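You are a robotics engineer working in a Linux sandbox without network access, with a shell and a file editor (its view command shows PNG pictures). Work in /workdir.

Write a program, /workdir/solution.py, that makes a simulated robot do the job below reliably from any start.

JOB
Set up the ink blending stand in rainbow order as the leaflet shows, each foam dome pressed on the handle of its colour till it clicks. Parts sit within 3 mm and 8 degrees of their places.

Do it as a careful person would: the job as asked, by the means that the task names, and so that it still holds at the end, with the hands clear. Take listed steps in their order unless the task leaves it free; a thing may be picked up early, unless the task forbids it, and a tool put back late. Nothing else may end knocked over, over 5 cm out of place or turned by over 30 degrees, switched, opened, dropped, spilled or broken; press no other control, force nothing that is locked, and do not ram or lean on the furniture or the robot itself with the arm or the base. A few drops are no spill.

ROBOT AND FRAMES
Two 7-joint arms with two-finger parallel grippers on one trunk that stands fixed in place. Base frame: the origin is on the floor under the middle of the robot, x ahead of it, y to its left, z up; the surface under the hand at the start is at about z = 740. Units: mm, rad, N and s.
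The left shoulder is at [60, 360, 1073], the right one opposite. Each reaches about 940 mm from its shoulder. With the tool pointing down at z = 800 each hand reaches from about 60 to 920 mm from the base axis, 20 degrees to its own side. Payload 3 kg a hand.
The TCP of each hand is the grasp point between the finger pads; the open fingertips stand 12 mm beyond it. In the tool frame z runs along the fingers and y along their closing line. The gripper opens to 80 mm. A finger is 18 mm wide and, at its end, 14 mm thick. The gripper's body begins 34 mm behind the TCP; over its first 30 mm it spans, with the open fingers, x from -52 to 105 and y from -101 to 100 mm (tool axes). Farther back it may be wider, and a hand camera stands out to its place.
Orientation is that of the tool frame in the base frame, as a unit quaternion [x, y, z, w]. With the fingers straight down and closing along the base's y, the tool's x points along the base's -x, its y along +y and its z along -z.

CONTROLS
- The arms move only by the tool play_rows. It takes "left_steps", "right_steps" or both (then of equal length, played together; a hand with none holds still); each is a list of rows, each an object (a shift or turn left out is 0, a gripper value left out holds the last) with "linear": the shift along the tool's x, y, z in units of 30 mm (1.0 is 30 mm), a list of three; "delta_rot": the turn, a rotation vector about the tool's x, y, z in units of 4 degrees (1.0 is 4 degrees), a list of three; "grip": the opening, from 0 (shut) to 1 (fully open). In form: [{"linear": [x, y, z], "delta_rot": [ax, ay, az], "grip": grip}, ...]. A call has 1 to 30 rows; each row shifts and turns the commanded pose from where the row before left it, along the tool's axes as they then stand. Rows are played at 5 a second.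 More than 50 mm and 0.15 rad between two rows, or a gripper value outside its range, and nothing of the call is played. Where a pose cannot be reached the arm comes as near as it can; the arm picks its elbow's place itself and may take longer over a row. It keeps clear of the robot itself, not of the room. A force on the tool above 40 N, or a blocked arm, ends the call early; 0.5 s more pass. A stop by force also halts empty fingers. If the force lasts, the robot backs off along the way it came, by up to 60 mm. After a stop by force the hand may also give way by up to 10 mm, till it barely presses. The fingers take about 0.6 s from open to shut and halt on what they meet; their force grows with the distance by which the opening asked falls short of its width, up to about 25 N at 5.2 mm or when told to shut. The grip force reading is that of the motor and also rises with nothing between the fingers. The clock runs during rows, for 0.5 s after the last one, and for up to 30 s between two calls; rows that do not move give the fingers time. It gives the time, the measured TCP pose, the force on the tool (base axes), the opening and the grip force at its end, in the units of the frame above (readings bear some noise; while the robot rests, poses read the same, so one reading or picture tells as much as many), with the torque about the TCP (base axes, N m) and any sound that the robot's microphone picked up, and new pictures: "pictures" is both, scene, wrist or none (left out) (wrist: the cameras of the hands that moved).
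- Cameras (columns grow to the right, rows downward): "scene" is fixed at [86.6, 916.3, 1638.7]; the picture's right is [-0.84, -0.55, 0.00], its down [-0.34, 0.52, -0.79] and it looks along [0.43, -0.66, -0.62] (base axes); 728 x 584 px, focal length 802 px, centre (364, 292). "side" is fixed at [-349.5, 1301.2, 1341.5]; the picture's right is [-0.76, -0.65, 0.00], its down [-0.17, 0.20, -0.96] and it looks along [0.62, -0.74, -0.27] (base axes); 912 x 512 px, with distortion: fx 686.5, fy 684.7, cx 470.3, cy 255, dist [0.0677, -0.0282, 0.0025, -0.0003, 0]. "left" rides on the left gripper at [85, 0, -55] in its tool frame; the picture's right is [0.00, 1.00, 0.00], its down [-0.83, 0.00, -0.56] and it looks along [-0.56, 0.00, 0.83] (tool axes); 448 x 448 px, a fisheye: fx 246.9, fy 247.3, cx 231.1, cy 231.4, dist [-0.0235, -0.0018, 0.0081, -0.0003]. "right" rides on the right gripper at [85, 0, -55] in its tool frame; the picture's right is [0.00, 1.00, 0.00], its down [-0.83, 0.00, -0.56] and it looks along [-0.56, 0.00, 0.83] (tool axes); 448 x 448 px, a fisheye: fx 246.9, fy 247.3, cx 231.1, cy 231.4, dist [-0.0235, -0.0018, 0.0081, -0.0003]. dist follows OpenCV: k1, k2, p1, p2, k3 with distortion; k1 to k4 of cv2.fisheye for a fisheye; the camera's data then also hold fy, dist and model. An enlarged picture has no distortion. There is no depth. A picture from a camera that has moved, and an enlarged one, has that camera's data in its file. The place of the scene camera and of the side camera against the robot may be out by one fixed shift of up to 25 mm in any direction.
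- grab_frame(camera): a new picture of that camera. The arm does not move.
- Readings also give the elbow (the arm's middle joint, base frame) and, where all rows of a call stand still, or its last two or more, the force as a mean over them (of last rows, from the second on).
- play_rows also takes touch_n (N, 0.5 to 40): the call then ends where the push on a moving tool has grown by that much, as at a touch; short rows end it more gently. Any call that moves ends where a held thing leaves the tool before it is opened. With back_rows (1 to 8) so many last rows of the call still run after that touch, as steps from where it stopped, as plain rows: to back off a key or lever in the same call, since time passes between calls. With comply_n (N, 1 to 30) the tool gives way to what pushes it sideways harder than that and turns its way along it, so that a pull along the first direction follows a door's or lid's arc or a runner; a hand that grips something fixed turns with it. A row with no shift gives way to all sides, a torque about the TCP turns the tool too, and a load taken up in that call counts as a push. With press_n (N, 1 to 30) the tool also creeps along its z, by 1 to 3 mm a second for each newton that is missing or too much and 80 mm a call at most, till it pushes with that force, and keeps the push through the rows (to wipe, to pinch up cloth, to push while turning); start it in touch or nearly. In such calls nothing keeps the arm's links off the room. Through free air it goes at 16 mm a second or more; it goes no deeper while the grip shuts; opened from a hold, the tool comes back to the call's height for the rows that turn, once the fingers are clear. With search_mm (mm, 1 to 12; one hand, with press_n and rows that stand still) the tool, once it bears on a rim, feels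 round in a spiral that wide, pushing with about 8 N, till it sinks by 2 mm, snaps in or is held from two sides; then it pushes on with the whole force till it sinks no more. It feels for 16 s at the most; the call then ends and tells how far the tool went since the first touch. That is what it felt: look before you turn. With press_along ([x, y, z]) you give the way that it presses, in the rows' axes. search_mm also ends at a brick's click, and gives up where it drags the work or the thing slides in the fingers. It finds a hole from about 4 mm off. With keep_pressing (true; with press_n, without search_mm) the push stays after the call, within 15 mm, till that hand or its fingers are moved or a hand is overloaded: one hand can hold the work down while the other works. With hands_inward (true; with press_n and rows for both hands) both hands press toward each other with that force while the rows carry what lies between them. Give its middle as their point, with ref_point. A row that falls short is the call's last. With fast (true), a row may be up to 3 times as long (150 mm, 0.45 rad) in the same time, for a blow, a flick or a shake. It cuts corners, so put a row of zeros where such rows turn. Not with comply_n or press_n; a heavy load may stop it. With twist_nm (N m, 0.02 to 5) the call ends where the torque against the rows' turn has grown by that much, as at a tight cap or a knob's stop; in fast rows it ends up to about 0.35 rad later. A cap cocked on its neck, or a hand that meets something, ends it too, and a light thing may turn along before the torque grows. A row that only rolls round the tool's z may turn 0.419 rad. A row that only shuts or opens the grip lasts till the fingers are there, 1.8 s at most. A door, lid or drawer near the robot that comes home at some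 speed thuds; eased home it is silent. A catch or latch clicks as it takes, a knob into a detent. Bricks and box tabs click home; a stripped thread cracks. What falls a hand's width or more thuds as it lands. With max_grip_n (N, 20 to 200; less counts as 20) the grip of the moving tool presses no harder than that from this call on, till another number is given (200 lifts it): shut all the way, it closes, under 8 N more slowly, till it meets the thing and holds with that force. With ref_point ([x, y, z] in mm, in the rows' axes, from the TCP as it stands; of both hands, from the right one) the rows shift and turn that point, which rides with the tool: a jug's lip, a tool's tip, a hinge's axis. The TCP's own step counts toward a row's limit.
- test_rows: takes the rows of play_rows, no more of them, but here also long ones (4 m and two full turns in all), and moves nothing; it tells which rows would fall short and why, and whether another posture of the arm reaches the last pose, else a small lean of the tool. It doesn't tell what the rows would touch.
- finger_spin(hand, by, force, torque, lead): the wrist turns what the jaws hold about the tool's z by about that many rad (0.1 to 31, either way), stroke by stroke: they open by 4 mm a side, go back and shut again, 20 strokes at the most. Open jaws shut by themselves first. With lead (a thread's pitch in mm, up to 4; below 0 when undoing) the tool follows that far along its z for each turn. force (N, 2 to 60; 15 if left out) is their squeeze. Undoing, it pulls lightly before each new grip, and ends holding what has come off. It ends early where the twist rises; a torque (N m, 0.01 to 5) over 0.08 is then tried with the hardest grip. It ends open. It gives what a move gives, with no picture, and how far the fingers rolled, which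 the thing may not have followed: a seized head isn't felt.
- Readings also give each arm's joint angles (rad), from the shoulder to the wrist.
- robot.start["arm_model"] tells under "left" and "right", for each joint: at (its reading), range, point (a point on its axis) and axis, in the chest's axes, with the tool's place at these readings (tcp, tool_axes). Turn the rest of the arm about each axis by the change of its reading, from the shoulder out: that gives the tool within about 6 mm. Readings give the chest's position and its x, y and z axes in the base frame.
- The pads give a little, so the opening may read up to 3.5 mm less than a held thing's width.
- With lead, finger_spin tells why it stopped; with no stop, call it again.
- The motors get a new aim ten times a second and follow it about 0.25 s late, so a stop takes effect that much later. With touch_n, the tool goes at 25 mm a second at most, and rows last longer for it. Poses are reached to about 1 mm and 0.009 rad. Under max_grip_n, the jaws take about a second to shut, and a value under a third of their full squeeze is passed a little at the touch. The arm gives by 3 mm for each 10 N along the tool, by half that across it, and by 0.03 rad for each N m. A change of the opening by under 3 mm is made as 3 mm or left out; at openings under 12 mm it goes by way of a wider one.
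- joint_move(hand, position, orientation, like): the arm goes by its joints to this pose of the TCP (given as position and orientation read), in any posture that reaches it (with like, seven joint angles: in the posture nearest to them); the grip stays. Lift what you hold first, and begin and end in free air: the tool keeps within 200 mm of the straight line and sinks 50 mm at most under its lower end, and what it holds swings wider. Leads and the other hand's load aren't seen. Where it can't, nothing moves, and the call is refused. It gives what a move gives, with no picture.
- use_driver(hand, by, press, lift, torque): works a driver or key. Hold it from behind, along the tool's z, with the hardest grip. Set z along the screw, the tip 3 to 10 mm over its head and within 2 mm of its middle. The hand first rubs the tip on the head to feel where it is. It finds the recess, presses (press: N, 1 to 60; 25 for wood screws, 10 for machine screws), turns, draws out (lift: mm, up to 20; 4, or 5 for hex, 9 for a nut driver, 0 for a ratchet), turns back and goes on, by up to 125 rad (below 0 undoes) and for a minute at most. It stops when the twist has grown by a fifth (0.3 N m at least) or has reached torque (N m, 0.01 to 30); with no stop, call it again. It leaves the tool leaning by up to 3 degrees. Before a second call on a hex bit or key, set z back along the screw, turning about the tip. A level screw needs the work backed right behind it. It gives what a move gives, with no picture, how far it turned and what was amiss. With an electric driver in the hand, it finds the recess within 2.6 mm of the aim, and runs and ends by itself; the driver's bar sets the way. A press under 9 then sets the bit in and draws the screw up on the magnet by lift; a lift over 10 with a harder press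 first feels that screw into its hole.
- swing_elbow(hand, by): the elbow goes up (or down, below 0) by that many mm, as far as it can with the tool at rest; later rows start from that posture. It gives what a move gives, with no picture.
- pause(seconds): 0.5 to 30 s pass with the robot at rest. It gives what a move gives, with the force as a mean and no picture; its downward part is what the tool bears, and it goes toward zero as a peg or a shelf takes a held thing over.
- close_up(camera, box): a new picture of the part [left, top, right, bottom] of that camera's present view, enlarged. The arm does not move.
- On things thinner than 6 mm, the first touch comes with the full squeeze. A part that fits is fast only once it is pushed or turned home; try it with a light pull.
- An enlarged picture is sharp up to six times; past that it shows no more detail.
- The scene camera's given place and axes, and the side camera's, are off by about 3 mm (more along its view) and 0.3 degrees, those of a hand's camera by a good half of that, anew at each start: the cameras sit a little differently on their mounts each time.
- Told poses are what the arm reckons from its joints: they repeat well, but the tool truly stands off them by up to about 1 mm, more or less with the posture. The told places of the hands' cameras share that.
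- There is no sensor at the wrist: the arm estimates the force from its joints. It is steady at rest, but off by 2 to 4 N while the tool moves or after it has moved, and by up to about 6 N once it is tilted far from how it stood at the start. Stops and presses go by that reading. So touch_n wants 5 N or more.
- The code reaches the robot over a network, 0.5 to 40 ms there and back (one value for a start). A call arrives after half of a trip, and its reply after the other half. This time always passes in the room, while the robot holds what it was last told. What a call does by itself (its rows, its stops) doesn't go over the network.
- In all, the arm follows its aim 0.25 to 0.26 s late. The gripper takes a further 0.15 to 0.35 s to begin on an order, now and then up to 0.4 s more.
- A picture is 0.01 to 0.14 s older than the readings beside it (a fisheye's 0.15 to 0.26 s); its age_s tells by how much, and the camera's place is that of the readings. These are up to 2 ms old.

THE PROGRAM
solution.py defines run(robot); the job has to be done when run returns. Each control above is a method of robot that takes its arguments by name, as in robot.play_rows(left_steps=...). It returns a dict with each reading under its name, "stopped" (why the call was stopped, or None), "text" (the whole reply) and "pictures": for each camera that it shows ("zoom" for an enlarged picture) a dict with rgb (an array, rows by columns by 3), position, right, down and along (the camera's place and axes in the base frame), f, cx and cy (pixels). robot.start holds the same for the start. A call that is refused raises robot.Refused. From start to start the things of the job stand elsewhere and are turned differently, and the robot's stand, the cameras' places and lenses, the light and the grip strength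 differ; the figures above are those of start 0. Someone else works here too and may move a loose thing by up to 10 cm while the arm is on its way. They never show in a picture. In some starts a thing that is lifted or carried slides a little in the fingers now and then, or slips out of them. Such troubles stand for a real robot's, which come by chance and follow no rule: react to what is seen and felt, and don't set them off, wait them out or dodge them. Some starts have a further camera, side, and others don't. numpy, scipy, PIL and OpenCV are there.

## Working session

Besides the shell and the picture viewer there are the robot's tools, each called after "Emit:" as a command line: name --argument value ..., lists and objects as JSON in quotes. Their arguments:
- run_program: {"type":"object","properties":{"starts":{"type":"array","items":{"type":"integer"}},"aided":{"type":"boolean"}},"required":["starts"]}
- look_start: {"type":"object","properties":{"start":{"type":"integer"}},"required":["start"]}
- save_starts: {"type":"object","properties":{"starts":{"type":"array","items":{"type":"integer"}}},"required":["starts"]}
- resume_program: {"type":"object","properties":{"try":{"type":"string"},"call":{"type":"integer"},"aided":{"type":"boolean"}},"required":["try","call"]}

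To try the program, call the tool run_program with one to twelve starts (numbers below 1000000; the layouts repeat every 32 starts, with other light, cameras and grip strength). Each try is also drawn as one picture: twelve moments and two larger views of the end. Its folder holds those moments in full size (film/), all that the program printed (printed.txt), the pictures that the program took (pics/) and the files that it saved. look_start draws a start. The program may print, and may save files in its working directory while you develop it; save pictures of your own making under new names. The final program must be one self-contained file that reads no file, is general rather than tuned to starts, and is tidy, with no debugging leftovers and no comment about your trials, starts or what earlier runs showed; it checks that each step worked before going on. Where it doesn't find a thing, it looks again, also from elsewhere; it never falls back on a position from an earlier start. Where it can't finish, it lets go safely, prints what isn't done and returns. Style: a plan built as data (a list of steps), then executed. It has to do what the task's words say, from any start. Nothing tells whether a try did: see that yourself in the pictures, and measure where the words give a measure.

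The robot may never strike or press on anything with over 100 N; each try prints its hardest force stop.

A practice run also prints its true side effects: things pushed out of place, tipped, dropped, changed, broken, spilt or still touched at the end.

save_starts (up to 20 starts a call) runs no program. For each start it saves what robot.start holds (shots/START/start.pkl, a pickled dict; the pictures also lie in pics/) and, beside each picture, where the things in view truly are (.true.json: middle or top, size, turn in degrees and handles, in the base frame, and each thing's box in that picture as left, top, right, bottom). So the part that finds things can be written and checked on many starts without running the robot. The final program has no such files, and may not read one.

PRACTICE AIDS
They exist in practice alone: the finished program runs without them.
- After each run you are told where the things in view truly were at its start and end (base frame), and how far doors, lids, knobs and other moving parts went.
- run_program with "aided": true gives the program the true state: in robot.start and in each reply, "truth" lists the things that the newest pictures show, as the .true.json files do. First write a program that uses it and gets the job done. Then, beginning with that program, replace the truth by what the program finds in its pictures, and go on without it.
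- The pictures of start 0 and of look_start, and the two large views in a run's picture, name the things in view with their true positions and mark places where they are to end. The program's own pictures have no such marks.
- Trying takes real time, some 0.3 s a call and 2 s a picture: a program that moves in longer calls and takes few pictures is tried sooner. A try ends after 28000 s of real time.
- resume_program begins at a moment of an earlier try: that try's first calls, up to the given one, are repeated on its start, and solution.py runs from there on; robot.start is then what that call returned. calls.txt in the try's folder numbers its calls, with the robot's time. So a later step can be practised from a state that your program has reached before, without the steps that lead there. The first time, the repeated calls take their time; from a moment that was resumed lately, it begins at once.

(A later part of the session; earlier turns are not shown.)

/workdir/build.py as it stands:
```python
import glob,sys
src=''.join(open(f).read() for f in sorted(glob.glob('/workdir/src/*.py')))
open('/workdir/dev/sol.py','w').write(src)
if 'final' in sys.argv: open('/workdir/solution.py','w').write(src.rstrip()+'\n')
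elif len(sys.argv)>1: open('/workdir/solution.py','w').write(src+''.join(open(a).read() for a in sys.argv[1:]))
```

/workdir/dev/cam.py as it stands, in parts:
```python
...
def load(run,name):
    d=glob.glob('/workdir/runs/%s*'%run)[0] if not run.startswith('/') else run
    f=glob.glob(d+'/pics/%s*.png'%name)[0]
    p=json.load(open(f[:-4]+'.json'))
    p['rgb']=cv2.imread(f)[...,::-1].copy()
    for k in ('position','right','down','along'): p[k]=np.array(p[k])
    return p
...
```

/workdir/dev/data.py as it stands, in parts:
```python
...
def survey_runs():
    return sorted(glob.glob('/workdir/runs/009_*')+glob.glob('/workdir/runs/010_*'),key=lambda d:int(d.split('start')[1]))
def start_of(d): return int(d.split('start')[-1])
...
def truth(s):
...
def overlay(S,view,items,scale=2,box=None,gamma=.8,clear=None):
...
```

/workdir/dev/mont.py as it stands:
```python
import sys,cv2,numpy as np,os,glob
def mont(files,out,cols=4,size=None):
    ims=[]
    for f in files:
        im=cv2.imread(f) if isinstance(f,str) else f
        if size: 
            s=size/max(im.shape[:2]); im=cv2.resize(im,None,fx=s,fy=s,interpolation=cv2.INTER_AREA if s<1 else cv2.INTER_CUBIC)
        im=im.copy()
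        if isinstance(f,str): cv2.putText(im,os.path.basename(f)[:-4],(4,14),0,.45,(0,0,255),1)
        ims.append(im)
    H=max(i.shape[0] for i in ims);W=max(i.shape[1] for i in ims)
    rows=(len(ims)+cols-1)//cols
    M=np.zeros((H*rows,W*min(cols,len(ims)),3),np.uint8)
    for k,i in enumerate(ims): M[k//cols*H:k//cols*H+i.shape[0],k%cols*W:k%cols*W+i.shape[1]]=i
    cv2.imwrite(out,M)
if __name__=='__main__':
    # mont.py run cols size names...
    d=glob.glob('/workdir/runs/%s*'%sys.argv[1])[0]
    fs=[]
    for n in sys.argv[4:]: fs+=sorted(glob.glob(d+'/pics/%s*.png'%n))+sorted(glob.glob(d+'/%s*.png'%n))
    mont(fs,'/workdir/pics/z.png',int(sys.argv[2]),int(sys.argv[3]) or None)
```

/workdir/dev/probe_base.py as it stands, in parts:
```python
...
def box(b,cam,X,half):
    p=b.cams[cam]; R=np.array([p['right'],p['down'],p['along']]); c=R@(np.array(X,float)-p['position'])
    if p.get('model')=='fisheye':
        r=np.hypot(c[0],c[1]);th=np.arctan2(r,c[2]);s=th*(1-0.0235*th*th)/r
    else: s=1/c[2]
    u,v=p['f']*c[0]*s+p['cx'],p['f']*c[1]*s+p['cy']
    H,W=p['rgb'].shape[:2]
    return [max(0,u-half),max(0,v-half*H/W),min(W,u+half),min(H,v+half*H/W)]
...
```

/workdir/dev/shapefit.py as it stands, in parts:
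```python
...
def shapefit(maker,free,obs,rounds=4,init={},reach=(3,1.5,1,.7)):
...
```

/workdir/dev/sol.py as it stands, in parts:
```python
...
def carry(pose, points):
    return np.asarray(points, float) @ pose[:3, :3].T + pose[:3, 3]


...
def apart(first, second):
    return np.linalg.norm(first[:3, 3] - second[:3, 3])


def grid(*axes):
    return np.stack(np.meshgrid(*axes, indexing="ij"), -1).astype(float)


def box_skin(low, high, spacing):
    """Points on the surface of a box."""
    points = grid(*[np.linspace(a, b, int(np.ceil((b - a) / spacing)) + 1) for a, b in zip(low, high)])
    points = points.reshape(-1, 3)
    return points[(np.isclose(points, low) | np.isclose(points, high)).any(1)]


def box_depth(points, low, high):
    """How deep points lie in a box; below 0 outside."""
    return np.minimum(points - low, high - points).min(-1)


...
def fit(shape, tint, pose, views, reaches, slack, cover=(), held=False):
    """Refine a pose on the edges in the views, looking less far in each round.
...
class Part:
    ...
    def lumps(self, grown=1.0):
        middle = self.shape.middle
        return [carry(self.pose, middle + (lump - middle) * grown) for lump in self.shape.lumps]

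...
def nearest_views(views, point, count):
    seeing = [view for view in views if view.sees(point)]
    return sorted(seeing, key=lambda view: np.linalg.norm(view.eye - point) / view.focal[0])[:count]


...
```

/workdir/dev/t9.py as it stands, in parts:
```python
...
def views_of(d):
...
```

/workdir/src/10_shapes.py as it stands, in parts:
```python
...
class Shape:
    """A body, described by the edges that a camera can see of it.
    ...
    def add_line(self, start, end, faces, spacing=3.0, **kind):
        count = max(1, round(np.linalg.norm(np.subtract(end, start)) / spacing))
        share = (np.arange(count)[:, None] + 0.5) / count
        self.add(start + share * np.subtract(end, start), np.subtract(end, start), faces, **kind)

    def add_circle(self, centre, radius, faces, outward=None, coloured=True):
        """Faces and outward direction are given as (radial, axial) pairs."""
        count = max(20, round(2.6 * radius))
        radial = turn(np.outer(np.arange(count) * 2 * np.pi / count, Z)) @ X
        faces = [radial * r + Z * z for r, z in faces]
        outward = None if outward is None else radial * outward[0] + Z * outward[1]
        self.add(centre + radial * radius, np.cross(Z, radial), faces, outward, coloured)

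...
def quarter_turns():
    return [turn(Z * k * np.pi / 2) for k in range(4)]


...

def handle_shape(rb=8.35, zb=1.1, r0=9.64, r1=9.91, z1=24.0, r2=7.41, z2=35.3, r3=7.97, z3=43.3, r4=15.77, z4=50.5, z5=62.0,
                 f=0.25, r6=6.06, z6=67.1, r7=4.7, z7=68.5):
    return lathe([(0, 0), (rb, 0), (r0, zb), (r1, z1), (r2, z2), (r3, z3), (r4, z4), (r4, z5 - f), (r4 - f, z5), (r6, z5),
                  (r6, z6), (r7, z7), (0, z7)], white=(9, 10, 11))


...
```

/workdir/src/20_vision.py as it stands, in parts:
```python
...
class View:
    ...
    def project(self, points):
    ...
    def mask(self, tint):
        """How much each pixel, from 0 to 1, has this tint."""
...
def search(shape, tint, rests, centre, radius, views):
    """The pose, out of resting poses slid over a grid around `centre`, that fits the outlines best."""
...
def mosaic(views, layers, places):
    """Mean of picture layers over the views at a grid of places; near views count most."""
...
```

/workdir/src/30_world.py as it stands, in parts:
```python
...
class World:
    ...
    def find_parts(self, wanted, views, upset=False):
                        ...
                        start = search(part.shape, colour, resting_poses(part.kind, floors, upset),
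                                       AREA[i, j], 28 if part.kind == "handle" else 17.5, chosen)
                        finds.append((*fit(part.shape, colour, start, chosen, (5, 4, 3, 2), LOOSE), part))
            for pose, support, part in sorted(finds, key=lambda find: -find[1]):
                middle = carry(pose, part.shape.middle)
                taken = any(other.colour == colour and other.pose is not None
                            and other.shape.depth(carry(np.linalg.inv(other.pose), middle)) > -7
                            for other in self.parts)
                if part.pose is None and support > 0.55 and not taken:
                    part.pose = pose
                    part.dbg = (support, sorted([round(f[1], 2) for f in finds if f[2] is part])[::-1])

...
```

View /workdir/start0/pics/000_scene.png

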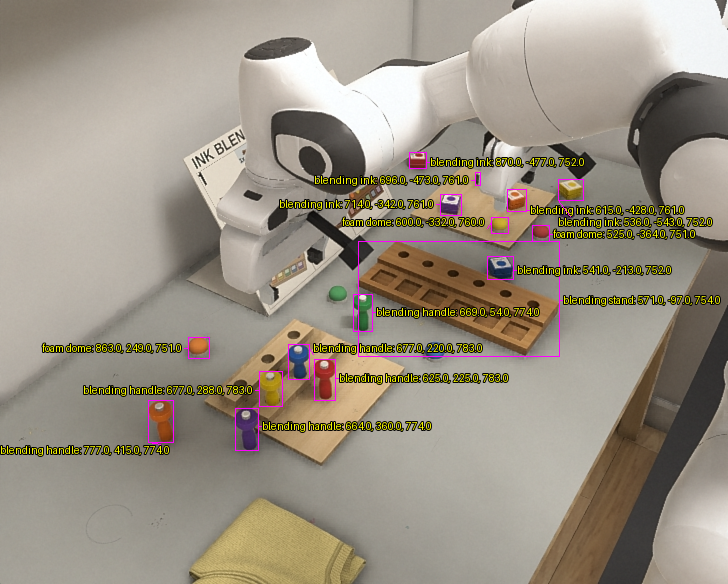

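```bash
cd /workdir; sed -i 's/if part.pose is None and support > 0.55 and not taken:/if part.pose is None and support > SURE[part.kind] and not taken:/; s/^LOOSE = /SURE = {"ink": 0.4, "handle": 0.52, "dome": 0.68}\nLOOSE = /' src/30_world.py; python3 build.py; (python3 dev/t9.py 0 1 2 3 4 5 6 7 8 > /tmp/a.txt &  python3 dev/t9.py 9 10 11 12 13 14 15 38 39 > /tmp/b.txt; wait); cat /tmp/a.txt /tmp/b.txt | grep -v " err \[.*tilt" | cut -c1-260
```

```text
start 0
  left [176. 173. 163.] [ 0.38 -2.3   0.98]  right [150. 145. 135.] [-1.73 -0.46 -0.9 ]
  leaflet [820. -88.] -1 walls 1032.0 -728.0 blocks [([668.0, 220.0], 0), ([668.0, -400.0], 0)] 4 stand err [-1.4  0.4] 0.3 t [2.1 1.5 5.7]
  mean err [ 0.35  0.85 -1.47] [1.86 0.75 1.79]
start 1
  left [162. 159. 148.] [-0.31 -0.62  1.73]  right [140. 139. 131.] [-0.3  -0.71  0.14]
  leaflet [ 816. -180.] -3 walls 1028.0 -828.0 blocks [([668.0, 120.0], 0), ([680.0, -484.0], 0)] 4 stand err [-0.8  2.3] 0.2 t [2.  1.5 6.5]
  mean err [ 0.37  1.68 -1.47] [1.43 1.5  2.46]
start 2
  left [163. 156. 149.] [-0.34 -0.89 -1.3 ]  right [163. 154. 147.] [-0.35  0.21 -0.4 ]
  leaflet [ 828. -152.] 1 walls 1032.0 -780.0 blocks [([668.0, 168.0], 0), ([668.0, -448.0], 0)] 4 stand err [-0.6  0.5] 0.1 t [1.9 1.4 6.6]
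  MISSING yellow ink
  mean err [ 0.44  0.18 -1.89] [1.4  1.13 2.06]
start 3
  left [164. 155. 144.] [ 1.26 -0.1  -1.62]  right [154. 150. 142.] [-0.17 -1.04 -0.4 ]
  leaflet [808. -48.] -1 walls 1036.0 -732.0 blocks [([668.0, 220.0], 0), ([668.0, -400.0], 0)] 4 stand err [-0.7  1.5] 0.3 t [1.8 1.5 5.5]
  mean err [-0.3   0.37 -1.86] [0.77 0.83 1.13]
start 4
  left [149. 139. 122.] [ 0.12 -0.78  0.44]  right [133. 123. 109.] [ 0.84 -1.14 -1.31]
  leaflet [ 820. -240.] 0 walls 1028.0 -876.0 blocks [([668.0, -552.0], 0), ([656.0, 76.0], -3)] 4 stand err [-0.2  3.3] 0.0 t [1.4 1.1 6.1]
  mean err [ 0.45  1.79 -2.66] [0.85 1.3  1.95]
start 5
  left [152. 155. 155.] [0.39 1.06 2.85]  right [141. 138. 136.] [-0.64 -1.37  1.08]
  leaflet [824. -76.] -2 walls 1036.0 -728.0 blocks [([668.0, 220.0], 0), ([664.0, -400.0], 0)] 6 stand err [-2.1  1.9] -0.4 t [1.5 1.2 5.6]
  mean err [ 0.45  1.02 -0.52] [1.66 1.64 1.76]
start 6
  left [160. 149. 137.] [-0.19  1.18 -2.9 ]  right [148. 141. 131.] [ 0.39 -1.55  2.63]
  leaflet [872. -12.] 2 walls 1084.0 -732.0 blocks [([720.0, -400.0], 0), ([728.0, 240.0], 6)] 4 stand err [1.  0.6] 0.3 t [1.5 1.2 6.6]
  mean err [ 0.86  0.48 -1.24] [2.01 0.76 1.55]
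start 7
  left [198. 176. 152.] [ 0.95  1.64 -1.64]  right [147. 143. 129.] [ 1.45 -1.45 -2.12]
  leaflet [ 816. -260.] -3 walls 1032.0 -932.0 blocks [([668.0, 20.0], 0), ([668.0, -604.0], 0)] 6 stand err [-0.6  0.8] 0.1 t [1.5 1.2 7.3]
  mean err [ 1.15  0.82 -0.8 ] [0.96 0.91 1.46]
start 8
  left [154. 147. 135.] [-1.02 -0.39  3.26]  right [152. 145. 129.] [-0.83 -0.71  0.63]
  leaflet [ 864. -104.] 1 walls 1084.0 -732.0 blocks [([692.0, 224.0], 4), ([720.0, -400.0], 0)] 4 stand err [-1.2  1.5] 0.1 t [1.8 1.4 7.6]
  mean err [ 0.71  1.25 -0.34] [1.52 1.09 1.65]
start 9
  left [174. 173. 171.] [-2.13  1.73 -0.16]  right [141. 139. 135.] [-3.39 -0.    3.54]
  leaflet [ 820. -168.] 0 walls 1036.0 -828.0 blocks [([668.0, 120.0], 0), ([668.0, -500.0], 0)] 4 stand err [-0.3  2.2] 0.4 t [2.1 1.5 7.3]
  mean err [ 0.8   1.34 -1.46] [0.92 1.65 1.95]
start 10
  left [164. 155. 147.] [ 1.29  0.58 -0.43]  right [154. 142. 129.] [-0.48 -1.25  4.52]
  leaflet [ 824. -192.] 0 walls 1036.0 -828.0 blocks [([668.0, -500.0], 0), ([668.0, 120.0], 0)] 4 stand err [-0.   2.6] 0.2 t [2.  1.5 6.1]
  mean err [ 0.61  0.91 -0.74] [1.14 1.29 2.05]
start 11
  left [174. 166. 147.] [-0.59 -0.27  0.78]  right [157. 147. 129.] [-0.51  0.52  0.59]
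  leaflet [ 820. -200.] 0 walls 1028.0 -828.0 blocks [([668.0, -500.0], 0), ([668.0, 120.0], 0)] 4 stand err [-0.6  2.1] 0.1 t [1.9 1.5 8.3]
  mean err [ 0.09  1.57 -1.19] [0.84 0.8  1.09]
start 12
  left [166. 163. 157.] [ 1.63 -1.56 -2.07]  right [167. 139. 121.] [ 0.44 -1.04 -0.17]
  leaflet [ 824. -132.] -1 walls 1036.0 -780.0 blocks [([668.0, 168.0], 0), ([668.0, -448.0], 0)] 6 stand err [-1.   1.9] -0.1 t [1.9 1.5 6. ]
  mean err [ 0.37  0.68 -1.34] [1.74 1.75 2.05]
start 13
  left [141. 140. 135.] [-1.44 -0.91 -1.82]  right [143. 137. 129.] [ 0.04 -0.8  -1.34]
  leaflet [ 820. -228.] -1 walls 1028.0 -828.0 blocks [([668.0, 120.0], 0), ([668.0, -500.0], 0)] 4 stand err [-1.4  1.8] -0.5 t [1.9 1.5 6.7]
  mean err [-0.52  1.65 -1.11] [0.83 1.79 1.31]
start 14
  left [178. 170. 159.] [ 2.41  1.92 -0.63]  right [153. 139. 125.] [-1.    1.65  2.61]
  leaflet [ 816. -128.] 3 walls 1036.0 -732.0 blocks [([668.0, 212.0], 2), ([668.0, -400.0], 0)] 4 stand err [-0.1  1.4] -0.5 t [1.9 1.5 6.2]
  mean err [ 0.29  0.77 -0.51] [0.95 0.95 1.12]
start 15
  left [150. 147. 136.] [1.54 2.7  0.84]  right [149. 147. 137.] [ 0.8   0.9  -1.84]
  leaflet [ 824. -140.] 1 walls 1032.0 -780.0 blocks [([660.0, -464.0], -7), ([668.0, 172.0], 0)] 4 stand err [0.1 1.7] 0.1 t [1.9 1.5 7.2]
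  MISSING yellow ink
  mean err [ 1.32  0.52 -0.84] [0.68 1.34 1.19]
start 38
  left [177. 167. 155.] [ 0.33  1.11 -2.11]  right [184. 172. 158.] [-1.52  0.95  0.09]
  leaflet [872. -24.] 2 walls 1084.0 -728.0 blocks [([716.0, -400.0], 0), ([728.0, 240.0], 4)] 4 stand err [0.2 0.6] 0.4 t [1.8 1.5 7.5]
  mean err [-0.03  0.93 -0.39] [1.43 1.35 1.83]
start 39
  left [139. 143. 140.] [ 0.47  1.24 -0.97]  right [160. 159. 150.] [-0.65 -0.38 -0.13]
  leaflet [ 816. -252.] -3 walls 1032.0 -928.0 blocks [([668.0, 20.0], 0), ([668.0, -600.0], 0)] 6 stand err [-1.3  0.6] 0.2 t [1.8 1.4 6.7]
  mean err [ 0.25  0.86 -1.05] [0.83 1.48 2.22]
```

```bash
cd /workdir; cat /tmp/a.txt /tmp/b.txt | python3 -c "
import sys,re,numpy as np
for l in sys.stdin:
    if l.startswith('start'): print(l.strip()); continue
    m=re.search(r'err \[(.*?)\] tilt (\S+) (\S+) yaw (\S+) \[(.*)\]',l)
    if m:
        e=np.array(m[1].split(),float); s=[float(x.replace('np.float64(','').replace(')','')) for x in m[5].split(',')]
        if np.linalg.norm(e)>6 or abs(float(m[3]))>8 or abs(float(m[4]))>5 or s[0]<.5: print('  ',l.split('err')[0].strip(),e,m[2],m[3],m[4],s[:3])
"
cat > dev/t10.py <<'E'
import sys; sys.path.insert(0,'/workdir/dev')
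from t9 import *
ims=[]
for s in (2,15):
    d=[d for d in survey_runs() if start_of(d)==s][0]
    V=views_of(d);T=truth(s)[('ink','yellow')];print(T)
    c=np.array(T['centre'],float)
    for v in S.nearest_views(V,c,3):
        u=v.project(c);box=(int(u[0])-30,int(u[1])-30,int(u[0])+30,int(u[1])+30)
        ims.append(overlay(S,v,[],5,box))
        m=v.mask('yellow')[max(box[1],0):box[3],max(box[0],0):box[2]]
        ims.append(cv2.resize((np.dstack([m]*3)*255).astype(np.uint8),(300,300),interpolation=0))
cv2.imwrite('pics/z.png',np.vstack([np.hstack(ims[:6]),np.hstack(ims[6:])]))
E
python3 dev/t10.py
```

```text
start 0
   orange ink [-1.9  1.7 -1.7] 0 5 2 [0.45, 0.22, 0.19]
   yellow ink [-1.1  1.7 -2.8] 0 5 0 [0.45, 0.25, 0.18]
   blue ink [-1.   1.  -7.1] 0 1 0 [0.5, 0.18, 0.15]
   yellow dome [-1.8  0.9 -0.5] 0 9 0 [0.99, 0.4, 0.34]
start 1
   yellow ink [ 2.4  1.  -5.7] 0 5 0 [0.63, 0.19, 0.16]
   red dome [-1.9  3.  -0.6] 0 9 0 [0.96, 0.4, 0.28]
   orange dome [-1.5  1.7  2.1] 0 13 0 [0.87, 0.37, 0.34]
start 2
   orange ink [-0.2  1.3 -4.4] 0 4 0 [0.45, 0.2, 0.18]
   purple ink [-0.7  1.3 -2.6] 0 3 0 [0.44, 0.2, 0.17]
   orange dome [ 3.2 -2.8 -6.2] 26 -7 0 [0.81, 0.39, 0.32]
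   yellow dome [-1.1  0.2 -0.5] 0 16 0 [0.96, 0.45, 0.31]
start 3
   yellow dome [-0.8  0.7 -0.6] 31 -25 0 [0.95, 0.37, 0.34]
start 4
   orange ink [ 1.2  2.2 -6.7] 0 5 1 [0.52, 0.19, 0.19]
   yellow ink [ 1.9  0.2 -6.8] 0 9 0 [0.5, 0.19, 0.18]
   red dome [-0.6  2.9 -2.3] 24 -10 0 [0.99, 0.43, 0.31]
   orange dome [ 1.1  0.4 -1.7] 24 -13 0 [0.99, 0.48, 0.4]
   yellow dome [-0.8  2.8 -2.6] 32 -21 0 [0.99, 0.4, 0.34]
start 5
   orange dome [-1.6 -0.7  4.3] 0 11 0 [0.78, 0.43, 0.23]
start 6
   orange ink [-1.3  1.2 -2.4] 0 3 -1 [0.46, 0.27, 0.25]
   yellow dome [-0.9  0.8 -1.5] 0 9 0 [0.99, 0.39, 0.36]
start 7
   orange dome [1.2 1.4 1. ] 0 9 0 [0.87, 0.44, 0.26]
   yellow dome [ 0.2  0.6 -0.8] 24 -18 0 [0.99, 0.87, 0.42]
start 8
   yellow ink [ 0.7  2.7 -1.2] 0 6 2 [0.49, 0.18, 0.18]
   yellow dome [-0.4  1.4 -0.8] 0 12 0 [0.98, 0.46, 0.25]
start 9
   red ink [ 2.5  1.2 -6.4] 0 2 1 [0.59, 0.21, 0.16]
   orange ink [ 2.   3.2 -5.2] 0 4 1 [0.56, 0.23, 0.17]
   yellow ink [-0.2  2.8 -0.1] 0 3 0 [0.49, 0.19, 0.18]
   blue ink [ 0.8  3.6 -0. ] 0 4 -1 [0.48, 0.19, 0.17]
   orange dome [ 1.4 -0.9 -1.2] 0 9 0 [0.99, 0.41, 0.36]
start 10
start 11
start 12
   red dome [-1.5  2.3 -0.3] 0 9 0 [1.0, 0.44, 0.29]
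   yellow dome [-1.7  2.3 -1. ] 0 10 0 [0.99, 0.33, 0.32]
start 13
   yellow ink [ 0.9  5.1 -2.8] 0 7 6 [0.48, 0.18, 0.18]
   red dome [-1.4  2.3 -0.7] 29 -23 0 [0.98, 0.44, 0.34]
start 14
   red dome [-0.5  1.8  0.3] 28 -22 0 [1.0, 0.39, 0.32]
   orange dome [ 2.  -0.5 -1.6] 0 9 0 [0.99, 0.66, 0.42]
   yellow dome [-1.   1.2  0.2] 0 9 0 [1.0, 0.5, 0.34]
start 15
   red dome [ 1.2  1.2 -1.1] 21 -9 0 [0.99, 0.5, 0.27]
   yellow dome [ 1.4  1.7 -1.3] 0 12 0 [1.0, 0.44, 0.31]
start 38
   orange dome [2.4 0.2 0.9] 0 11 0 [0.75, 0.53, 0.5]
   yellow dome [-1.4  0.9 -1.4] 0 9 0 [0.97, 0.42, 0.35]
start 39
   orange ink [ 1.5 -0.4 -7.6] 0 4 -1 [0.51, 0.15, 0.14]
   yellow dome [-0.6  0.3 -1.5] 24 -13 0 [0.99, 0.87, 0.34]
  left [163. 156. 149.] [-0.34 -0.89 -1.3 ]  right [163. 154. 147.] [-0.35  0.21 -0.4 ]
{'name': 'blending ink', 'centre': [559.0, -559.0, 761.0], 'size': [36.0, 36.0, 24.0], 'yaw': -136.0, 'tilt': 0, 'foot_top_z': [749.0, 773.0], 'box': [608, 204, 633, 220]}
  left [150. 147. 136.] [1.54 2.7  0.84]  right [149. 147. 137.] [ 0.8   0.9  -1.84]
{'name': 'blending ink', 'centre': [516.0, -573.0, 757.0], 'size': [36.0, 36.0, 24.0], 'yaw': 171.0, 'tilt': 19, 'foot_top_z': [740.0, 774.0]}
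```

View /workdir/pics/z.png

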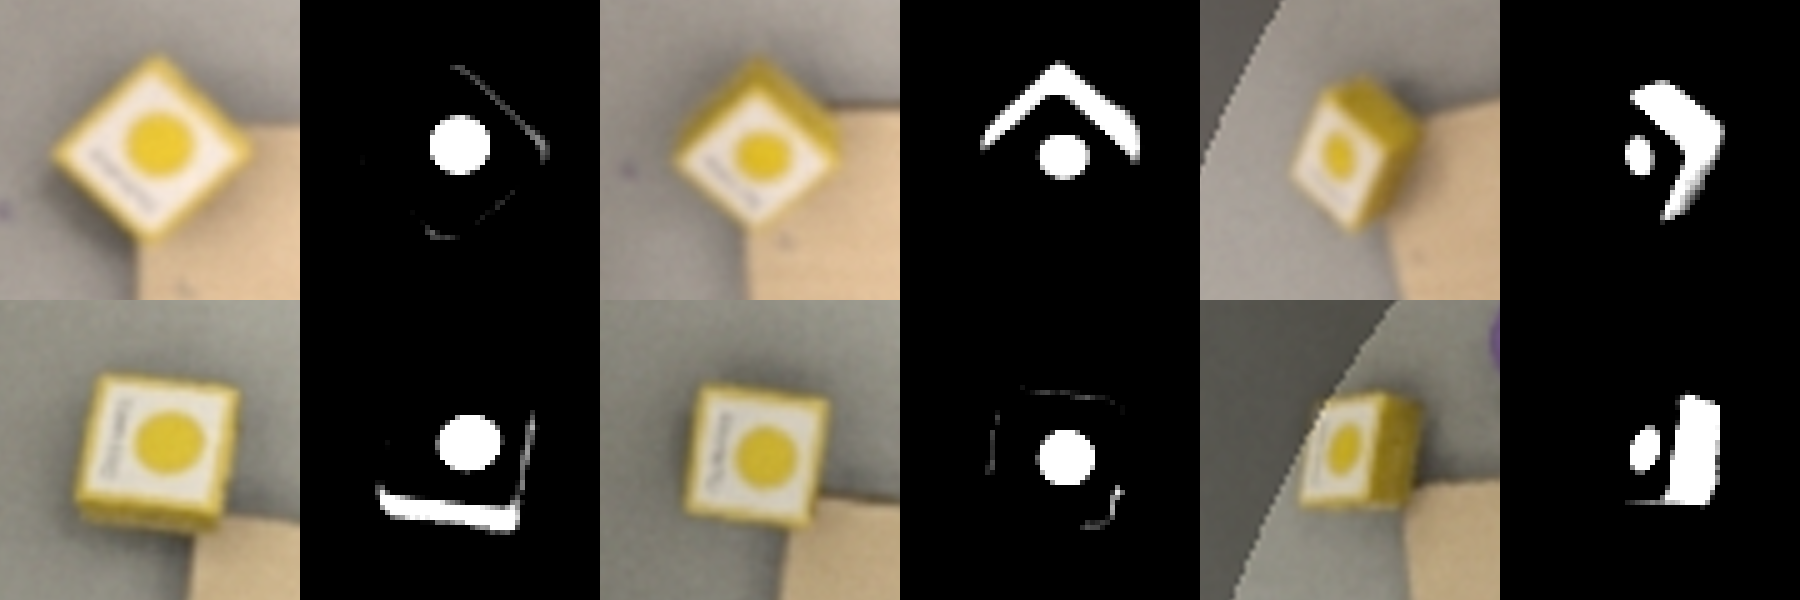

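```bash
cd /workdir; cat > dev/t11.py <<'E'
import sys; sys.path.insert(0,'/workdir/dev')
from t9 import *
ims=[]
for s in (0,5,7,12):
    d=[d for d in survey_runs() if start_of(d)==s][0]
    V=views_of(d);W=pickle.load(open('dev/world%d.pkl'%s,'rb'))
    row=[]
    for k,(pose,lo,hi) in enumerate(W.blocks):
        if hi[2]>10: continue
        rails=[b for b in W.blocks if b[2][2]>10 and S.apart(b[0],pose)<1]
        P=rails[0][0] if rails else pose
        print(s,P[:3,3],np.degrees(np.arctan2(P[1,0],P[0,0])))
        g=S.grid(np.arange(140,-140,-.7),np.arange(140,-140,-.7),[23 if rails else 9])[:,:,0]
        m=S.mosaic(S.nearest_views(V,pose[:3,3],3),lambda v:cv2.split(v.rgb),S.carry(P,g))[0]
        im=np.ascontiguousarray((np.clip(np.moveaxis(m,0,-1)[...,::-1]*.7,0,1)*255).astype(np.uint8))
        for _,l,h in [(0,lo,hi)]+rails:
            cv2.rectangle(im,(int((140-h[1])/.7),int((140-h[0])/.7)),(int((140-l[1])/.7),int((140-l[0])/.7)),(255,0,255),1)
        row.append(im)
    ims.append(np.vstack(row))
cv2.imwrite('pics/z.png',np.hstack(ims))
E
python3 dev/t11.py
```

```text
  left [176. 173. 163.] [ 0.38 -2.3   0.98]  right [150. 145. 135.] [-1.73 -0.46 -0.9 ]
0 [668. 220. 740.] 0.0
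0 [ 668. -400.  740.] 0.0
  left [152. 155. 155.] [0.39 1.06 2.85]  right [141. 138. 136.] [-0.64 -1.37  1.08]
5 [668. 220. 740.] 0.0
5 [ 664. -400.  740.] 180.0
  left [198. 176. 152.] [ 0.95  1.64 -1.64]  right [147. 143. 129.] [ 1.45 -1.45 -2.12]
7 [668.  20. 740.] 0.0
7 [ 668. -604.  740.] 180.0
  left [166. 163. 157.] [ 1.63 -1.56 -2.07]  right [167. 139. 121.] [ 0.44 -1.04 -0.17]
12 [668. 168. 740.] 0.0
12 [ 668. -448.  740.] 180.0
```

View /workdir/pics/z.png

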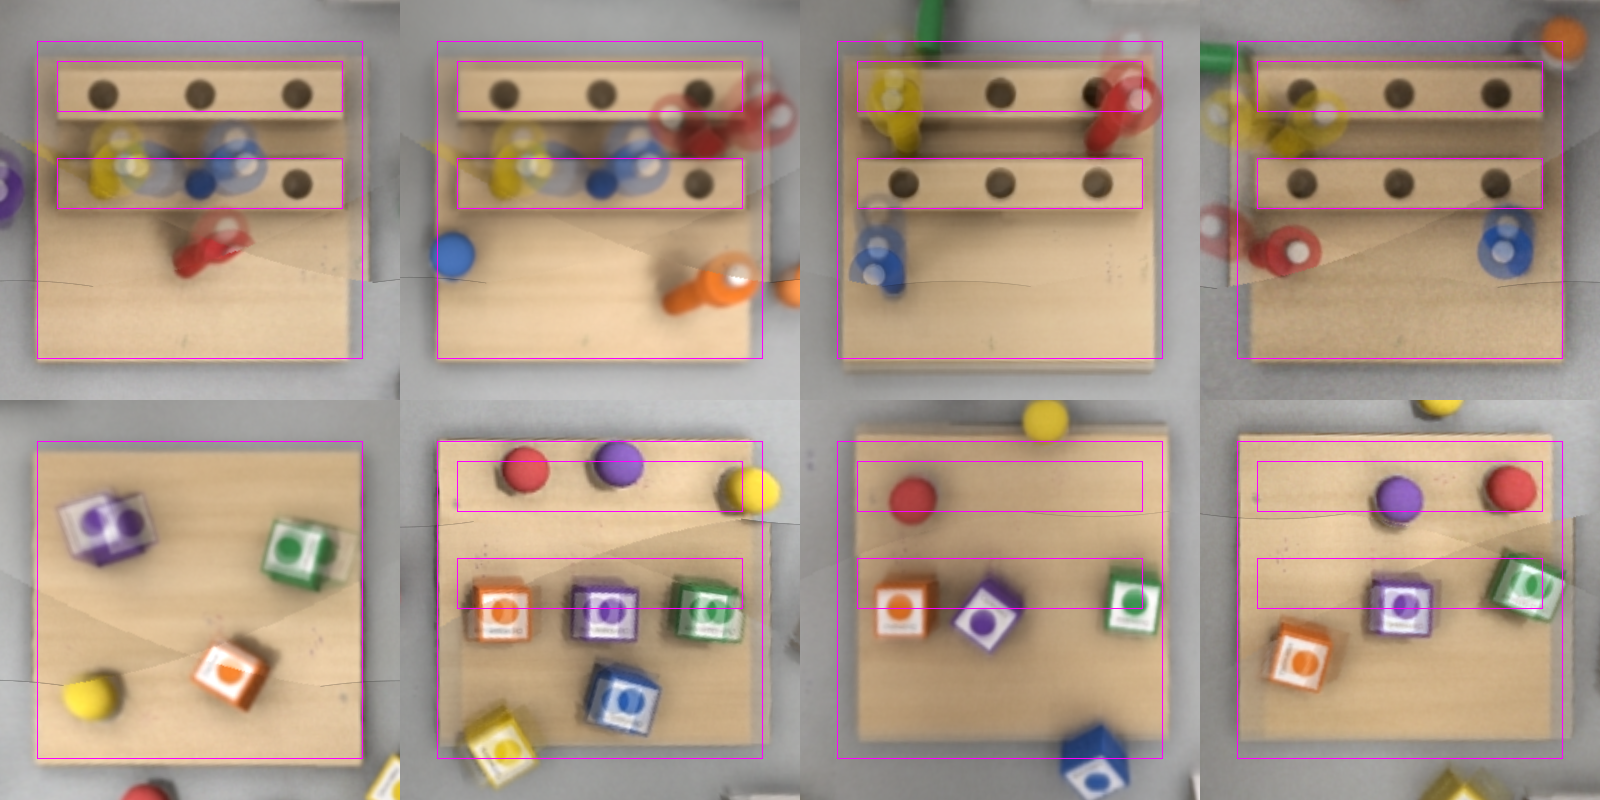

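```bash
cd /workdir; cat dev/shapefit.py | head -60; python3 - <<'E'
import pickle
s=pickle.load(open('/workdir/shots/0/start.pkl','rb'))
import json
print({k:(v if k not in('pictures','text','truth','arm_model') else '...') for k,v in s.items()})
print(json.dumps(s['arm_model'],default=lambda a:a.tolist())[:2500])
E
```

```text
import sys,inspect; sys.path.insert(0,'/workdir/dev')
from data import *; import sol as S
from mont import mont
from scipy.optimize import least_squares
def view(run,name,opening=80,white=None):
    p=rp(run,name)
    return S.View(p,tool_of(p),opening,np.zeros(3),np.array(white or [175,168,158.]))
def defaults(f): return {k:v.default for k,v in inspect.signature(f).parameters.items()}
def shapefit(maker,free,obs,rounds=4,init={},reach=(3,1.5,1,.7)):
    # obs: list of [tint,pose,view,cover,slack]
    par=defaults(maker);par.update(init)
    for rd in range(rounds):
        sh=maker(**par)
        data=[]
        for o in obs:
            tint,pose,v,cover,slack=o
            o[1],sup=S.fit(sh,tint,pose,[v],[5,4,3,2.5,2] if rd==0 else [reach[rd]]*2,slack,cover)
            P,n,s,w,c,px=S.measure_edges(sh,tint,o[1],v,v.clear_of(cover),reach[rd])
            L=S.carry(np.linalg.inv(o[1]),P)
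            from scipy.spatial import cKDTree
            idx=cKDTree(sh.samples[:,:3]).query(L)[1]
            data.append((idx,P,n,s,w,px))
        D=[]
        for k in free:
            for e in (.01,-.01):
                q=dict(par);q[k]+=e;sm=maker(**q).samples
                if len(sm)==len(sh.samples): D.append((sm[:,:3]-sh.samples[:,:3])/e);break
        A=[];b=[];W=[]
        for j,(o,(idx,P,n,s,w,px)) in enumerate(zip(obs,data)):
            J=np.zeros((len(s),len(free)+6*len(obs)))
            for i,d in enumerate(D): J[:,i]=((d[idx]@o[1][:3,:3].T)*n).sum(1)
            J[:,len(free)+6*j:len(free)+6*j+6]=np.column_stack([n,np.cross(P-S.carry(o[1],sh.middle),n)])
            A.append(J);b.append(s);W.append(w**2/(px**2+.1**2))
        A=np.vstack(A);b=np.concatenate(b);W=np.concatenate(W)
        pr=np.concatenate([np.ones(len(free))*2]+[1/np.square(o[4]) for o in obs])
        x=np.zeros(A.shape[1])
        for it in range(8):
            ww=W/(1+((b-A@x)/(reach[rd]*.35))**2)**2
            H=A.T@(A*ww[:,None])+np.diag(pr);x=np.linalg.solve(H,A.T@(ww*b))
        for i,k in enumerate(free): par[k]+=x[i]
        print(rd,{k:round(float(par[k]),2) for k in free},'med res',np.median(np.abs(b-A@x)[W>W.max()*.1]).round(3))
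    sh=maker(**par)
    for o in obs:
        o[1],sup=S.fit(sh,o[0],o[1],[o[2]],[1,.7],o[4],o[3])
        print(os.path.basename(o[2].picture['file']),o[1][:3,3].round(2),'axis',np.degrees(o[1][:2,2]).round(2),'yaw',np.degrees(np.arctan2(o[1][1,0],o[1][0,0])).round(2),'sup',round(sup,2),'intool',S.carry(np.linalg.inv(o[2].tool),o[1][:3,3]).round(2))
    mont([overlay(S,o[2],[(sh,o[1])],1.33,clear=o[2].clear_of(o[3])) for o in obs],'/workdir/pics/z.png',3)
    return par
{'stopped': None, 'text': '...', 'time': 0.0, 'left_position': [601.4, 310.8, 1051.1], 'left_orientation': [-0.001, 1.0, 0.0, 0.0], 'left_wrist_force': [0.0, 0.0, 0.0], 'left_torque': [0.0, 0.0, 0.0], 'left_width': 80.0, 'left_grasp_force': 0.1, 'left_joint angles': [0.096, 0.009, -0.005, 2.112, 0.0, 1.021, 0.093], 'left_elbow': [144.8, 351.9, 1388.1], 'right_position': [479.3, -74.9, 1013.3], 'right_orientation': [0.0, 1.0, 0.0, 0.0], 'right_wrist_force': [0.0, 0.0, 0.0], 'right_torque': [0.0, 0.0, 0.0], 'right_width': 80.0, 'right_grasp_force': 0.1, 'right_joint angles': [0.52, -0.051, 0.077, 2.288, 0.005, 0.906, 0.593], 'right_elbow': [114.2, -322.0, 1392.9], 'chest position': [-0.0, -0.0, 1073.0], 'chest axes': [[1.0, 0.0004, 0.0], [-0.0004, 1.0, 0.0], [0.0, 0.0, 1.0]], 'pictures': '...', 'arm_model': '...'}
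{"left": {"at": [0.09617, 0.00803, -0.00541, 2.11237, 0.0, 1.02084, 0.0918], "range": [[-2.86234, 2.86234], [-1.72788, 1.72788], [-2.86234, 2.86234], [0.10472, 3.03687], [-2.86234, 2.86234], [-0.57596, 3.12414], [-3.64774, 2.07694]], "point": [[60.0, 360.0, 0.0], [60.0, 360.0, 0.0], [62.5, 359.8, 316.0], [144.7, 352.3, 315.3], [513.7, 318.7, 185.1], [513.7, 318.7, 185.1], [601.4, 310.7, 78.1]], "axis": [[0.0, 0.0, -1.0], [0.0961, 0.9954, 0.0], [-0.008, 0.0008, -1.0], [0.0907, 0.9959, 0.0], [-0.8492, 0.0773, 0.5224], [0.0907, 0.9959, 0.0], [-0.0004, 0.0, 1.0]], "slides": [false, false, false, false, false, false, false], "tcp": [601.4, 310.7, -21.9], "tool_axes": [[-1.0, -0.0009, -0.0004], [-0.0009, 1.0, 0.0], [0.0004, 0.0, -1.0]]}, "right": {"at": [0.52011, -0.05149, 0.0761, 2.28813, 0.00489, 0.90583, 0.59271], "range": [[-2.86234, 2.86234], [-1.72788, 1.72788], [-2.86234, 2.86234], [0.10472, 3.03687], [-2.86234, 2.86234], [-0.57596, 3.12414], [-3.64774, 2.07694]], "point": [[60.0, -360.0, 0.0], [60.0, -360.0, 0.0], [45.9, -368.1, 315.6], [114.1, -321.8, 319.8], [406.5, -124.2, 147.4], [406.5, -124.2, 147.4], [479.4, -75.1, 40.3]], "axis": [[0.0, 0.0, 1.0], [-0.497, 0.8678, 0.0], [-0.0446, -0.0256, 0.9987], [-0.5614, 0.8275, -0.0039], [0.652, 0.4395, -0.6178], [-0.5589, 0.8292, -0.0001], [-0.0008, -0.0006, -1.0]], "slides": [false, false, false, false, false, false, false], "tcp": [479.3, -75.2, -59.7], "tool_axes": [[-1.0, -0.0003, 0.0008], [-0.0003, 1.0, -0.0006], [-0.0008, -0.0006, -1.0]]}}
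```

```bash
cd /workdir; python3 - <<'E'
import re
s=open('src/10_shapes.py').read()
s=s.replace('''def handle_shape(''','''def board_shape(rails=1, a=110.0, b=110.0, h=9.0, x0=11.5, x1=74.5, w=17.5, l=100.0, top=23.0, pitch=68.0, r=10.5):
    blocks = [np.array([[-a, -b, 0], [a, b, h]])]
    blocks += [np.array([[x - w, -l, 0], [x + w, l, top]]) for x in (x0, x1) if rails]
    shape = Shape(lambda points: np.max([box_depth(points, *block) for block in blocks], 0),
                  [box_skin(*block, 8) for block in blocks])
    for quarter in quarter_turns():
        out, side = quarter[:, 0], quarter[:, 1]
        for z, face in ((0, -Z), (h, Z)):
            shape.add_line((out - side) * [a, b, 0] + Z * z, (out + side) * [a, b, 0] + Z * z, (out, face), 6)
        for x in (x0, x1) if rails else ():
            middle = np.array([x, 0, top])
            shape.add_line(middle + (out - side) * [w, l, 0], middle + (out + side) * [w, l, 0], (out, Z), 6, outward=out + Z, coloured=False)
    for x, y in product((x0, x1) if rails else (), (-pitch, 0, pitch)):
        shape.add_circle(np.array([x, y, top]), r, [(0, 1), (0, 1)], (1, 0), coloured=False)
    return shape


def handle_shape(''')
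open('src/10_shapes.py','w').write(s)
E
python3 build.py
cat > dev/t12.py <<'E'
import sys; sys.path.insert(0,'/workdir/dev')
from t9 import *
from shapefit import shapefit
obs=[]
for s in (0,5,7,12,1,9):
    d=[d for d in survey_runs() if start_of(d)==s][0]
    V=views_of(d);W=pickle.load(open('dev/world%d.pkl'%s,'rb'))
    P=max([b[0] for b in W.blocks if b[2][2]<10],key=lambda p:p[1,3])
    cover=[l for p in W.parts if p.pose is not None for l in p.lumps(1.2)]
    Vs=S.nearest_views(V,P[:3,3],3)
    P,sup=S.fit(S.board_shape(),'board',P,Vs,(8,5,3,2.5,2),S.FLAT,cover);print(P[:3,3],sup)
    for v in Vs[:2]: obs.append(['board',P,v,cover,np.array([8,8,.3,.002,.002,.2])])
shapefit(S.board_shape,'a b h x0 x1 w l top pitch r'.split(),obs,reach=(3,2.5,2,2))
E
python3 dev/t12.py
```

```text
  left [176. 173. 163.] [ 0.38 -2.3   0.98]  right [150. 145. 135.] [-1.73 -0.46 -0.9 ]
[667.4776733  220.02089912 739.70233743] 0.5489815435167086
  left [152. 155. 155.] [0.39 1.06 2.85]  right [141. 138. 136.] [-0.64 -1.37  1.08]
[667.97819186 219.01755354 738.69121313] 0.5952708327677101
  left [198. 176. 152.] [ 0.95  1.64 -1.64]  right [147. 143. 129.] [ 1.45 -1.45 -2.12]
[662.52009966  21.22293296 748.85194071] 0.7672904158954497
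  left [166. 163. 157.] [ 1.63 -1.56 -2.07]  right [167. 139. 121.] [ 0.44 -1.04 -0.17]
[668.09748044 168.97392684 739.46683958] 0.5312828610925113
  left [162. 159. 148.] [-0.31 -0.62  1.73]  right [140. 139. 131.] [-0.3  -0.71  0.14]
[667.44628595 116.7879289  736.76371384] 0.7090733840839186
  left [174. 173. 171.] [-2.13  1.73 -0.16]  right [141. 139. 135.] [-3.39 -0.    3.54]
[666.37482458 120.69269172 738.09738113] 0.696499843534045
0 {'a': 109.48, 'b': 111.45, 'h': 8.27, 'x0': 10.74, 'x1': 73.7, 'w': 17.04, 'l': 99.67, 'top': 24.18, 'pitch': 67.82, 'r': 10.36} med res 0.225
1 {'a': 109.27, 'b': 111.42, 'h': 7.98, 'x0': 10.56, 'x1': 73.42, 'w': 17.0, 'l': 99.56, 'top': 24.36, 'pitch': 67.69, 'r': 10.39} med res 0.19
2 {'a': 109.2, 'b': 111.4, 'h': 7.86, 'x0': 10.46, 'x1': 73.3, 'w': 16.99, 'l': 99.51, 'top': 24.46, 'pitch': 67.69, 'r': 10.42} med res 0.172
3 {'a': 109.17, 'b': 111.42, 'h': 7.78, 'x0': 10.41, 'x1': 73.21, 'w': 17.0, 'l': 99.49, 'top': 24.51, 'pitch': 67.67, 'r': 10.42} med res 0.169
005_left.png [668.75 220.35 739.49] axis [0.36 0.05] yaw 0.2 sup 0.46 intool [ 128.82 -128.07  231.49]
006_left.png [667.83 219.2  739.55] axis [0.41 0.11] yaw 0.27 sup 0.85 intool [132.38 169.25 229.32]
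005_left.png [668.7  219.75 738.82] axis [0.27 0.17] yaw 0.07 sup 0.55 intool [ 130.59 -129.76  231.02]
006_left.png [668.18 218.04 738.65] axis [0.36 0.16] yaw 0.21 sup 0.85 intool [131.87 169.   230.91]
007_left.png [666.58  20.87 748.1 ] axis [0.14 0.02] yaw -0.08 sup 1.0 intool [129.58 -27.9  220.92]
008_left.png [666.66  20.81 748.53] axis [-0.11  0.03] yaw -0.01 sup 0.83 intool [-64.11 -31.93 279.71]
007_left.png [669.22 168.59 739.22] axis [0.3  0.14] yaw 0.05 sup 0.5 intool [130.61 119.64 231.35]
005_left.png [668.98 169.7  739.48] axis [0.23 0.21] yaw -0.13 sup 0.79 intool [ 129.53 -180.11  230.5 ]
007_left.png [667.97 120.47 737.53] axis [0.01 0.03] yaw 0.22 sup 0.53 intool [131.14  69.41 232.3 ]
005_left.png [669.55 118.54 736.89] axis [0.15 0.21] yaw 0.14 sup 0.82 intool [ 129.89 -230.4   233.26]
006_left.png [667.35 120.83 738.04] axis [ 0.43 -0.08] yaw 0.01 sup 0.55 intool [132.24  71.04 230.67]
008_left.png [665.99 119.14 737.96] axis [ 0.32 -0.13] yaw -0.08 sup 0.62 intool [-64.16  69.   291.37]
```

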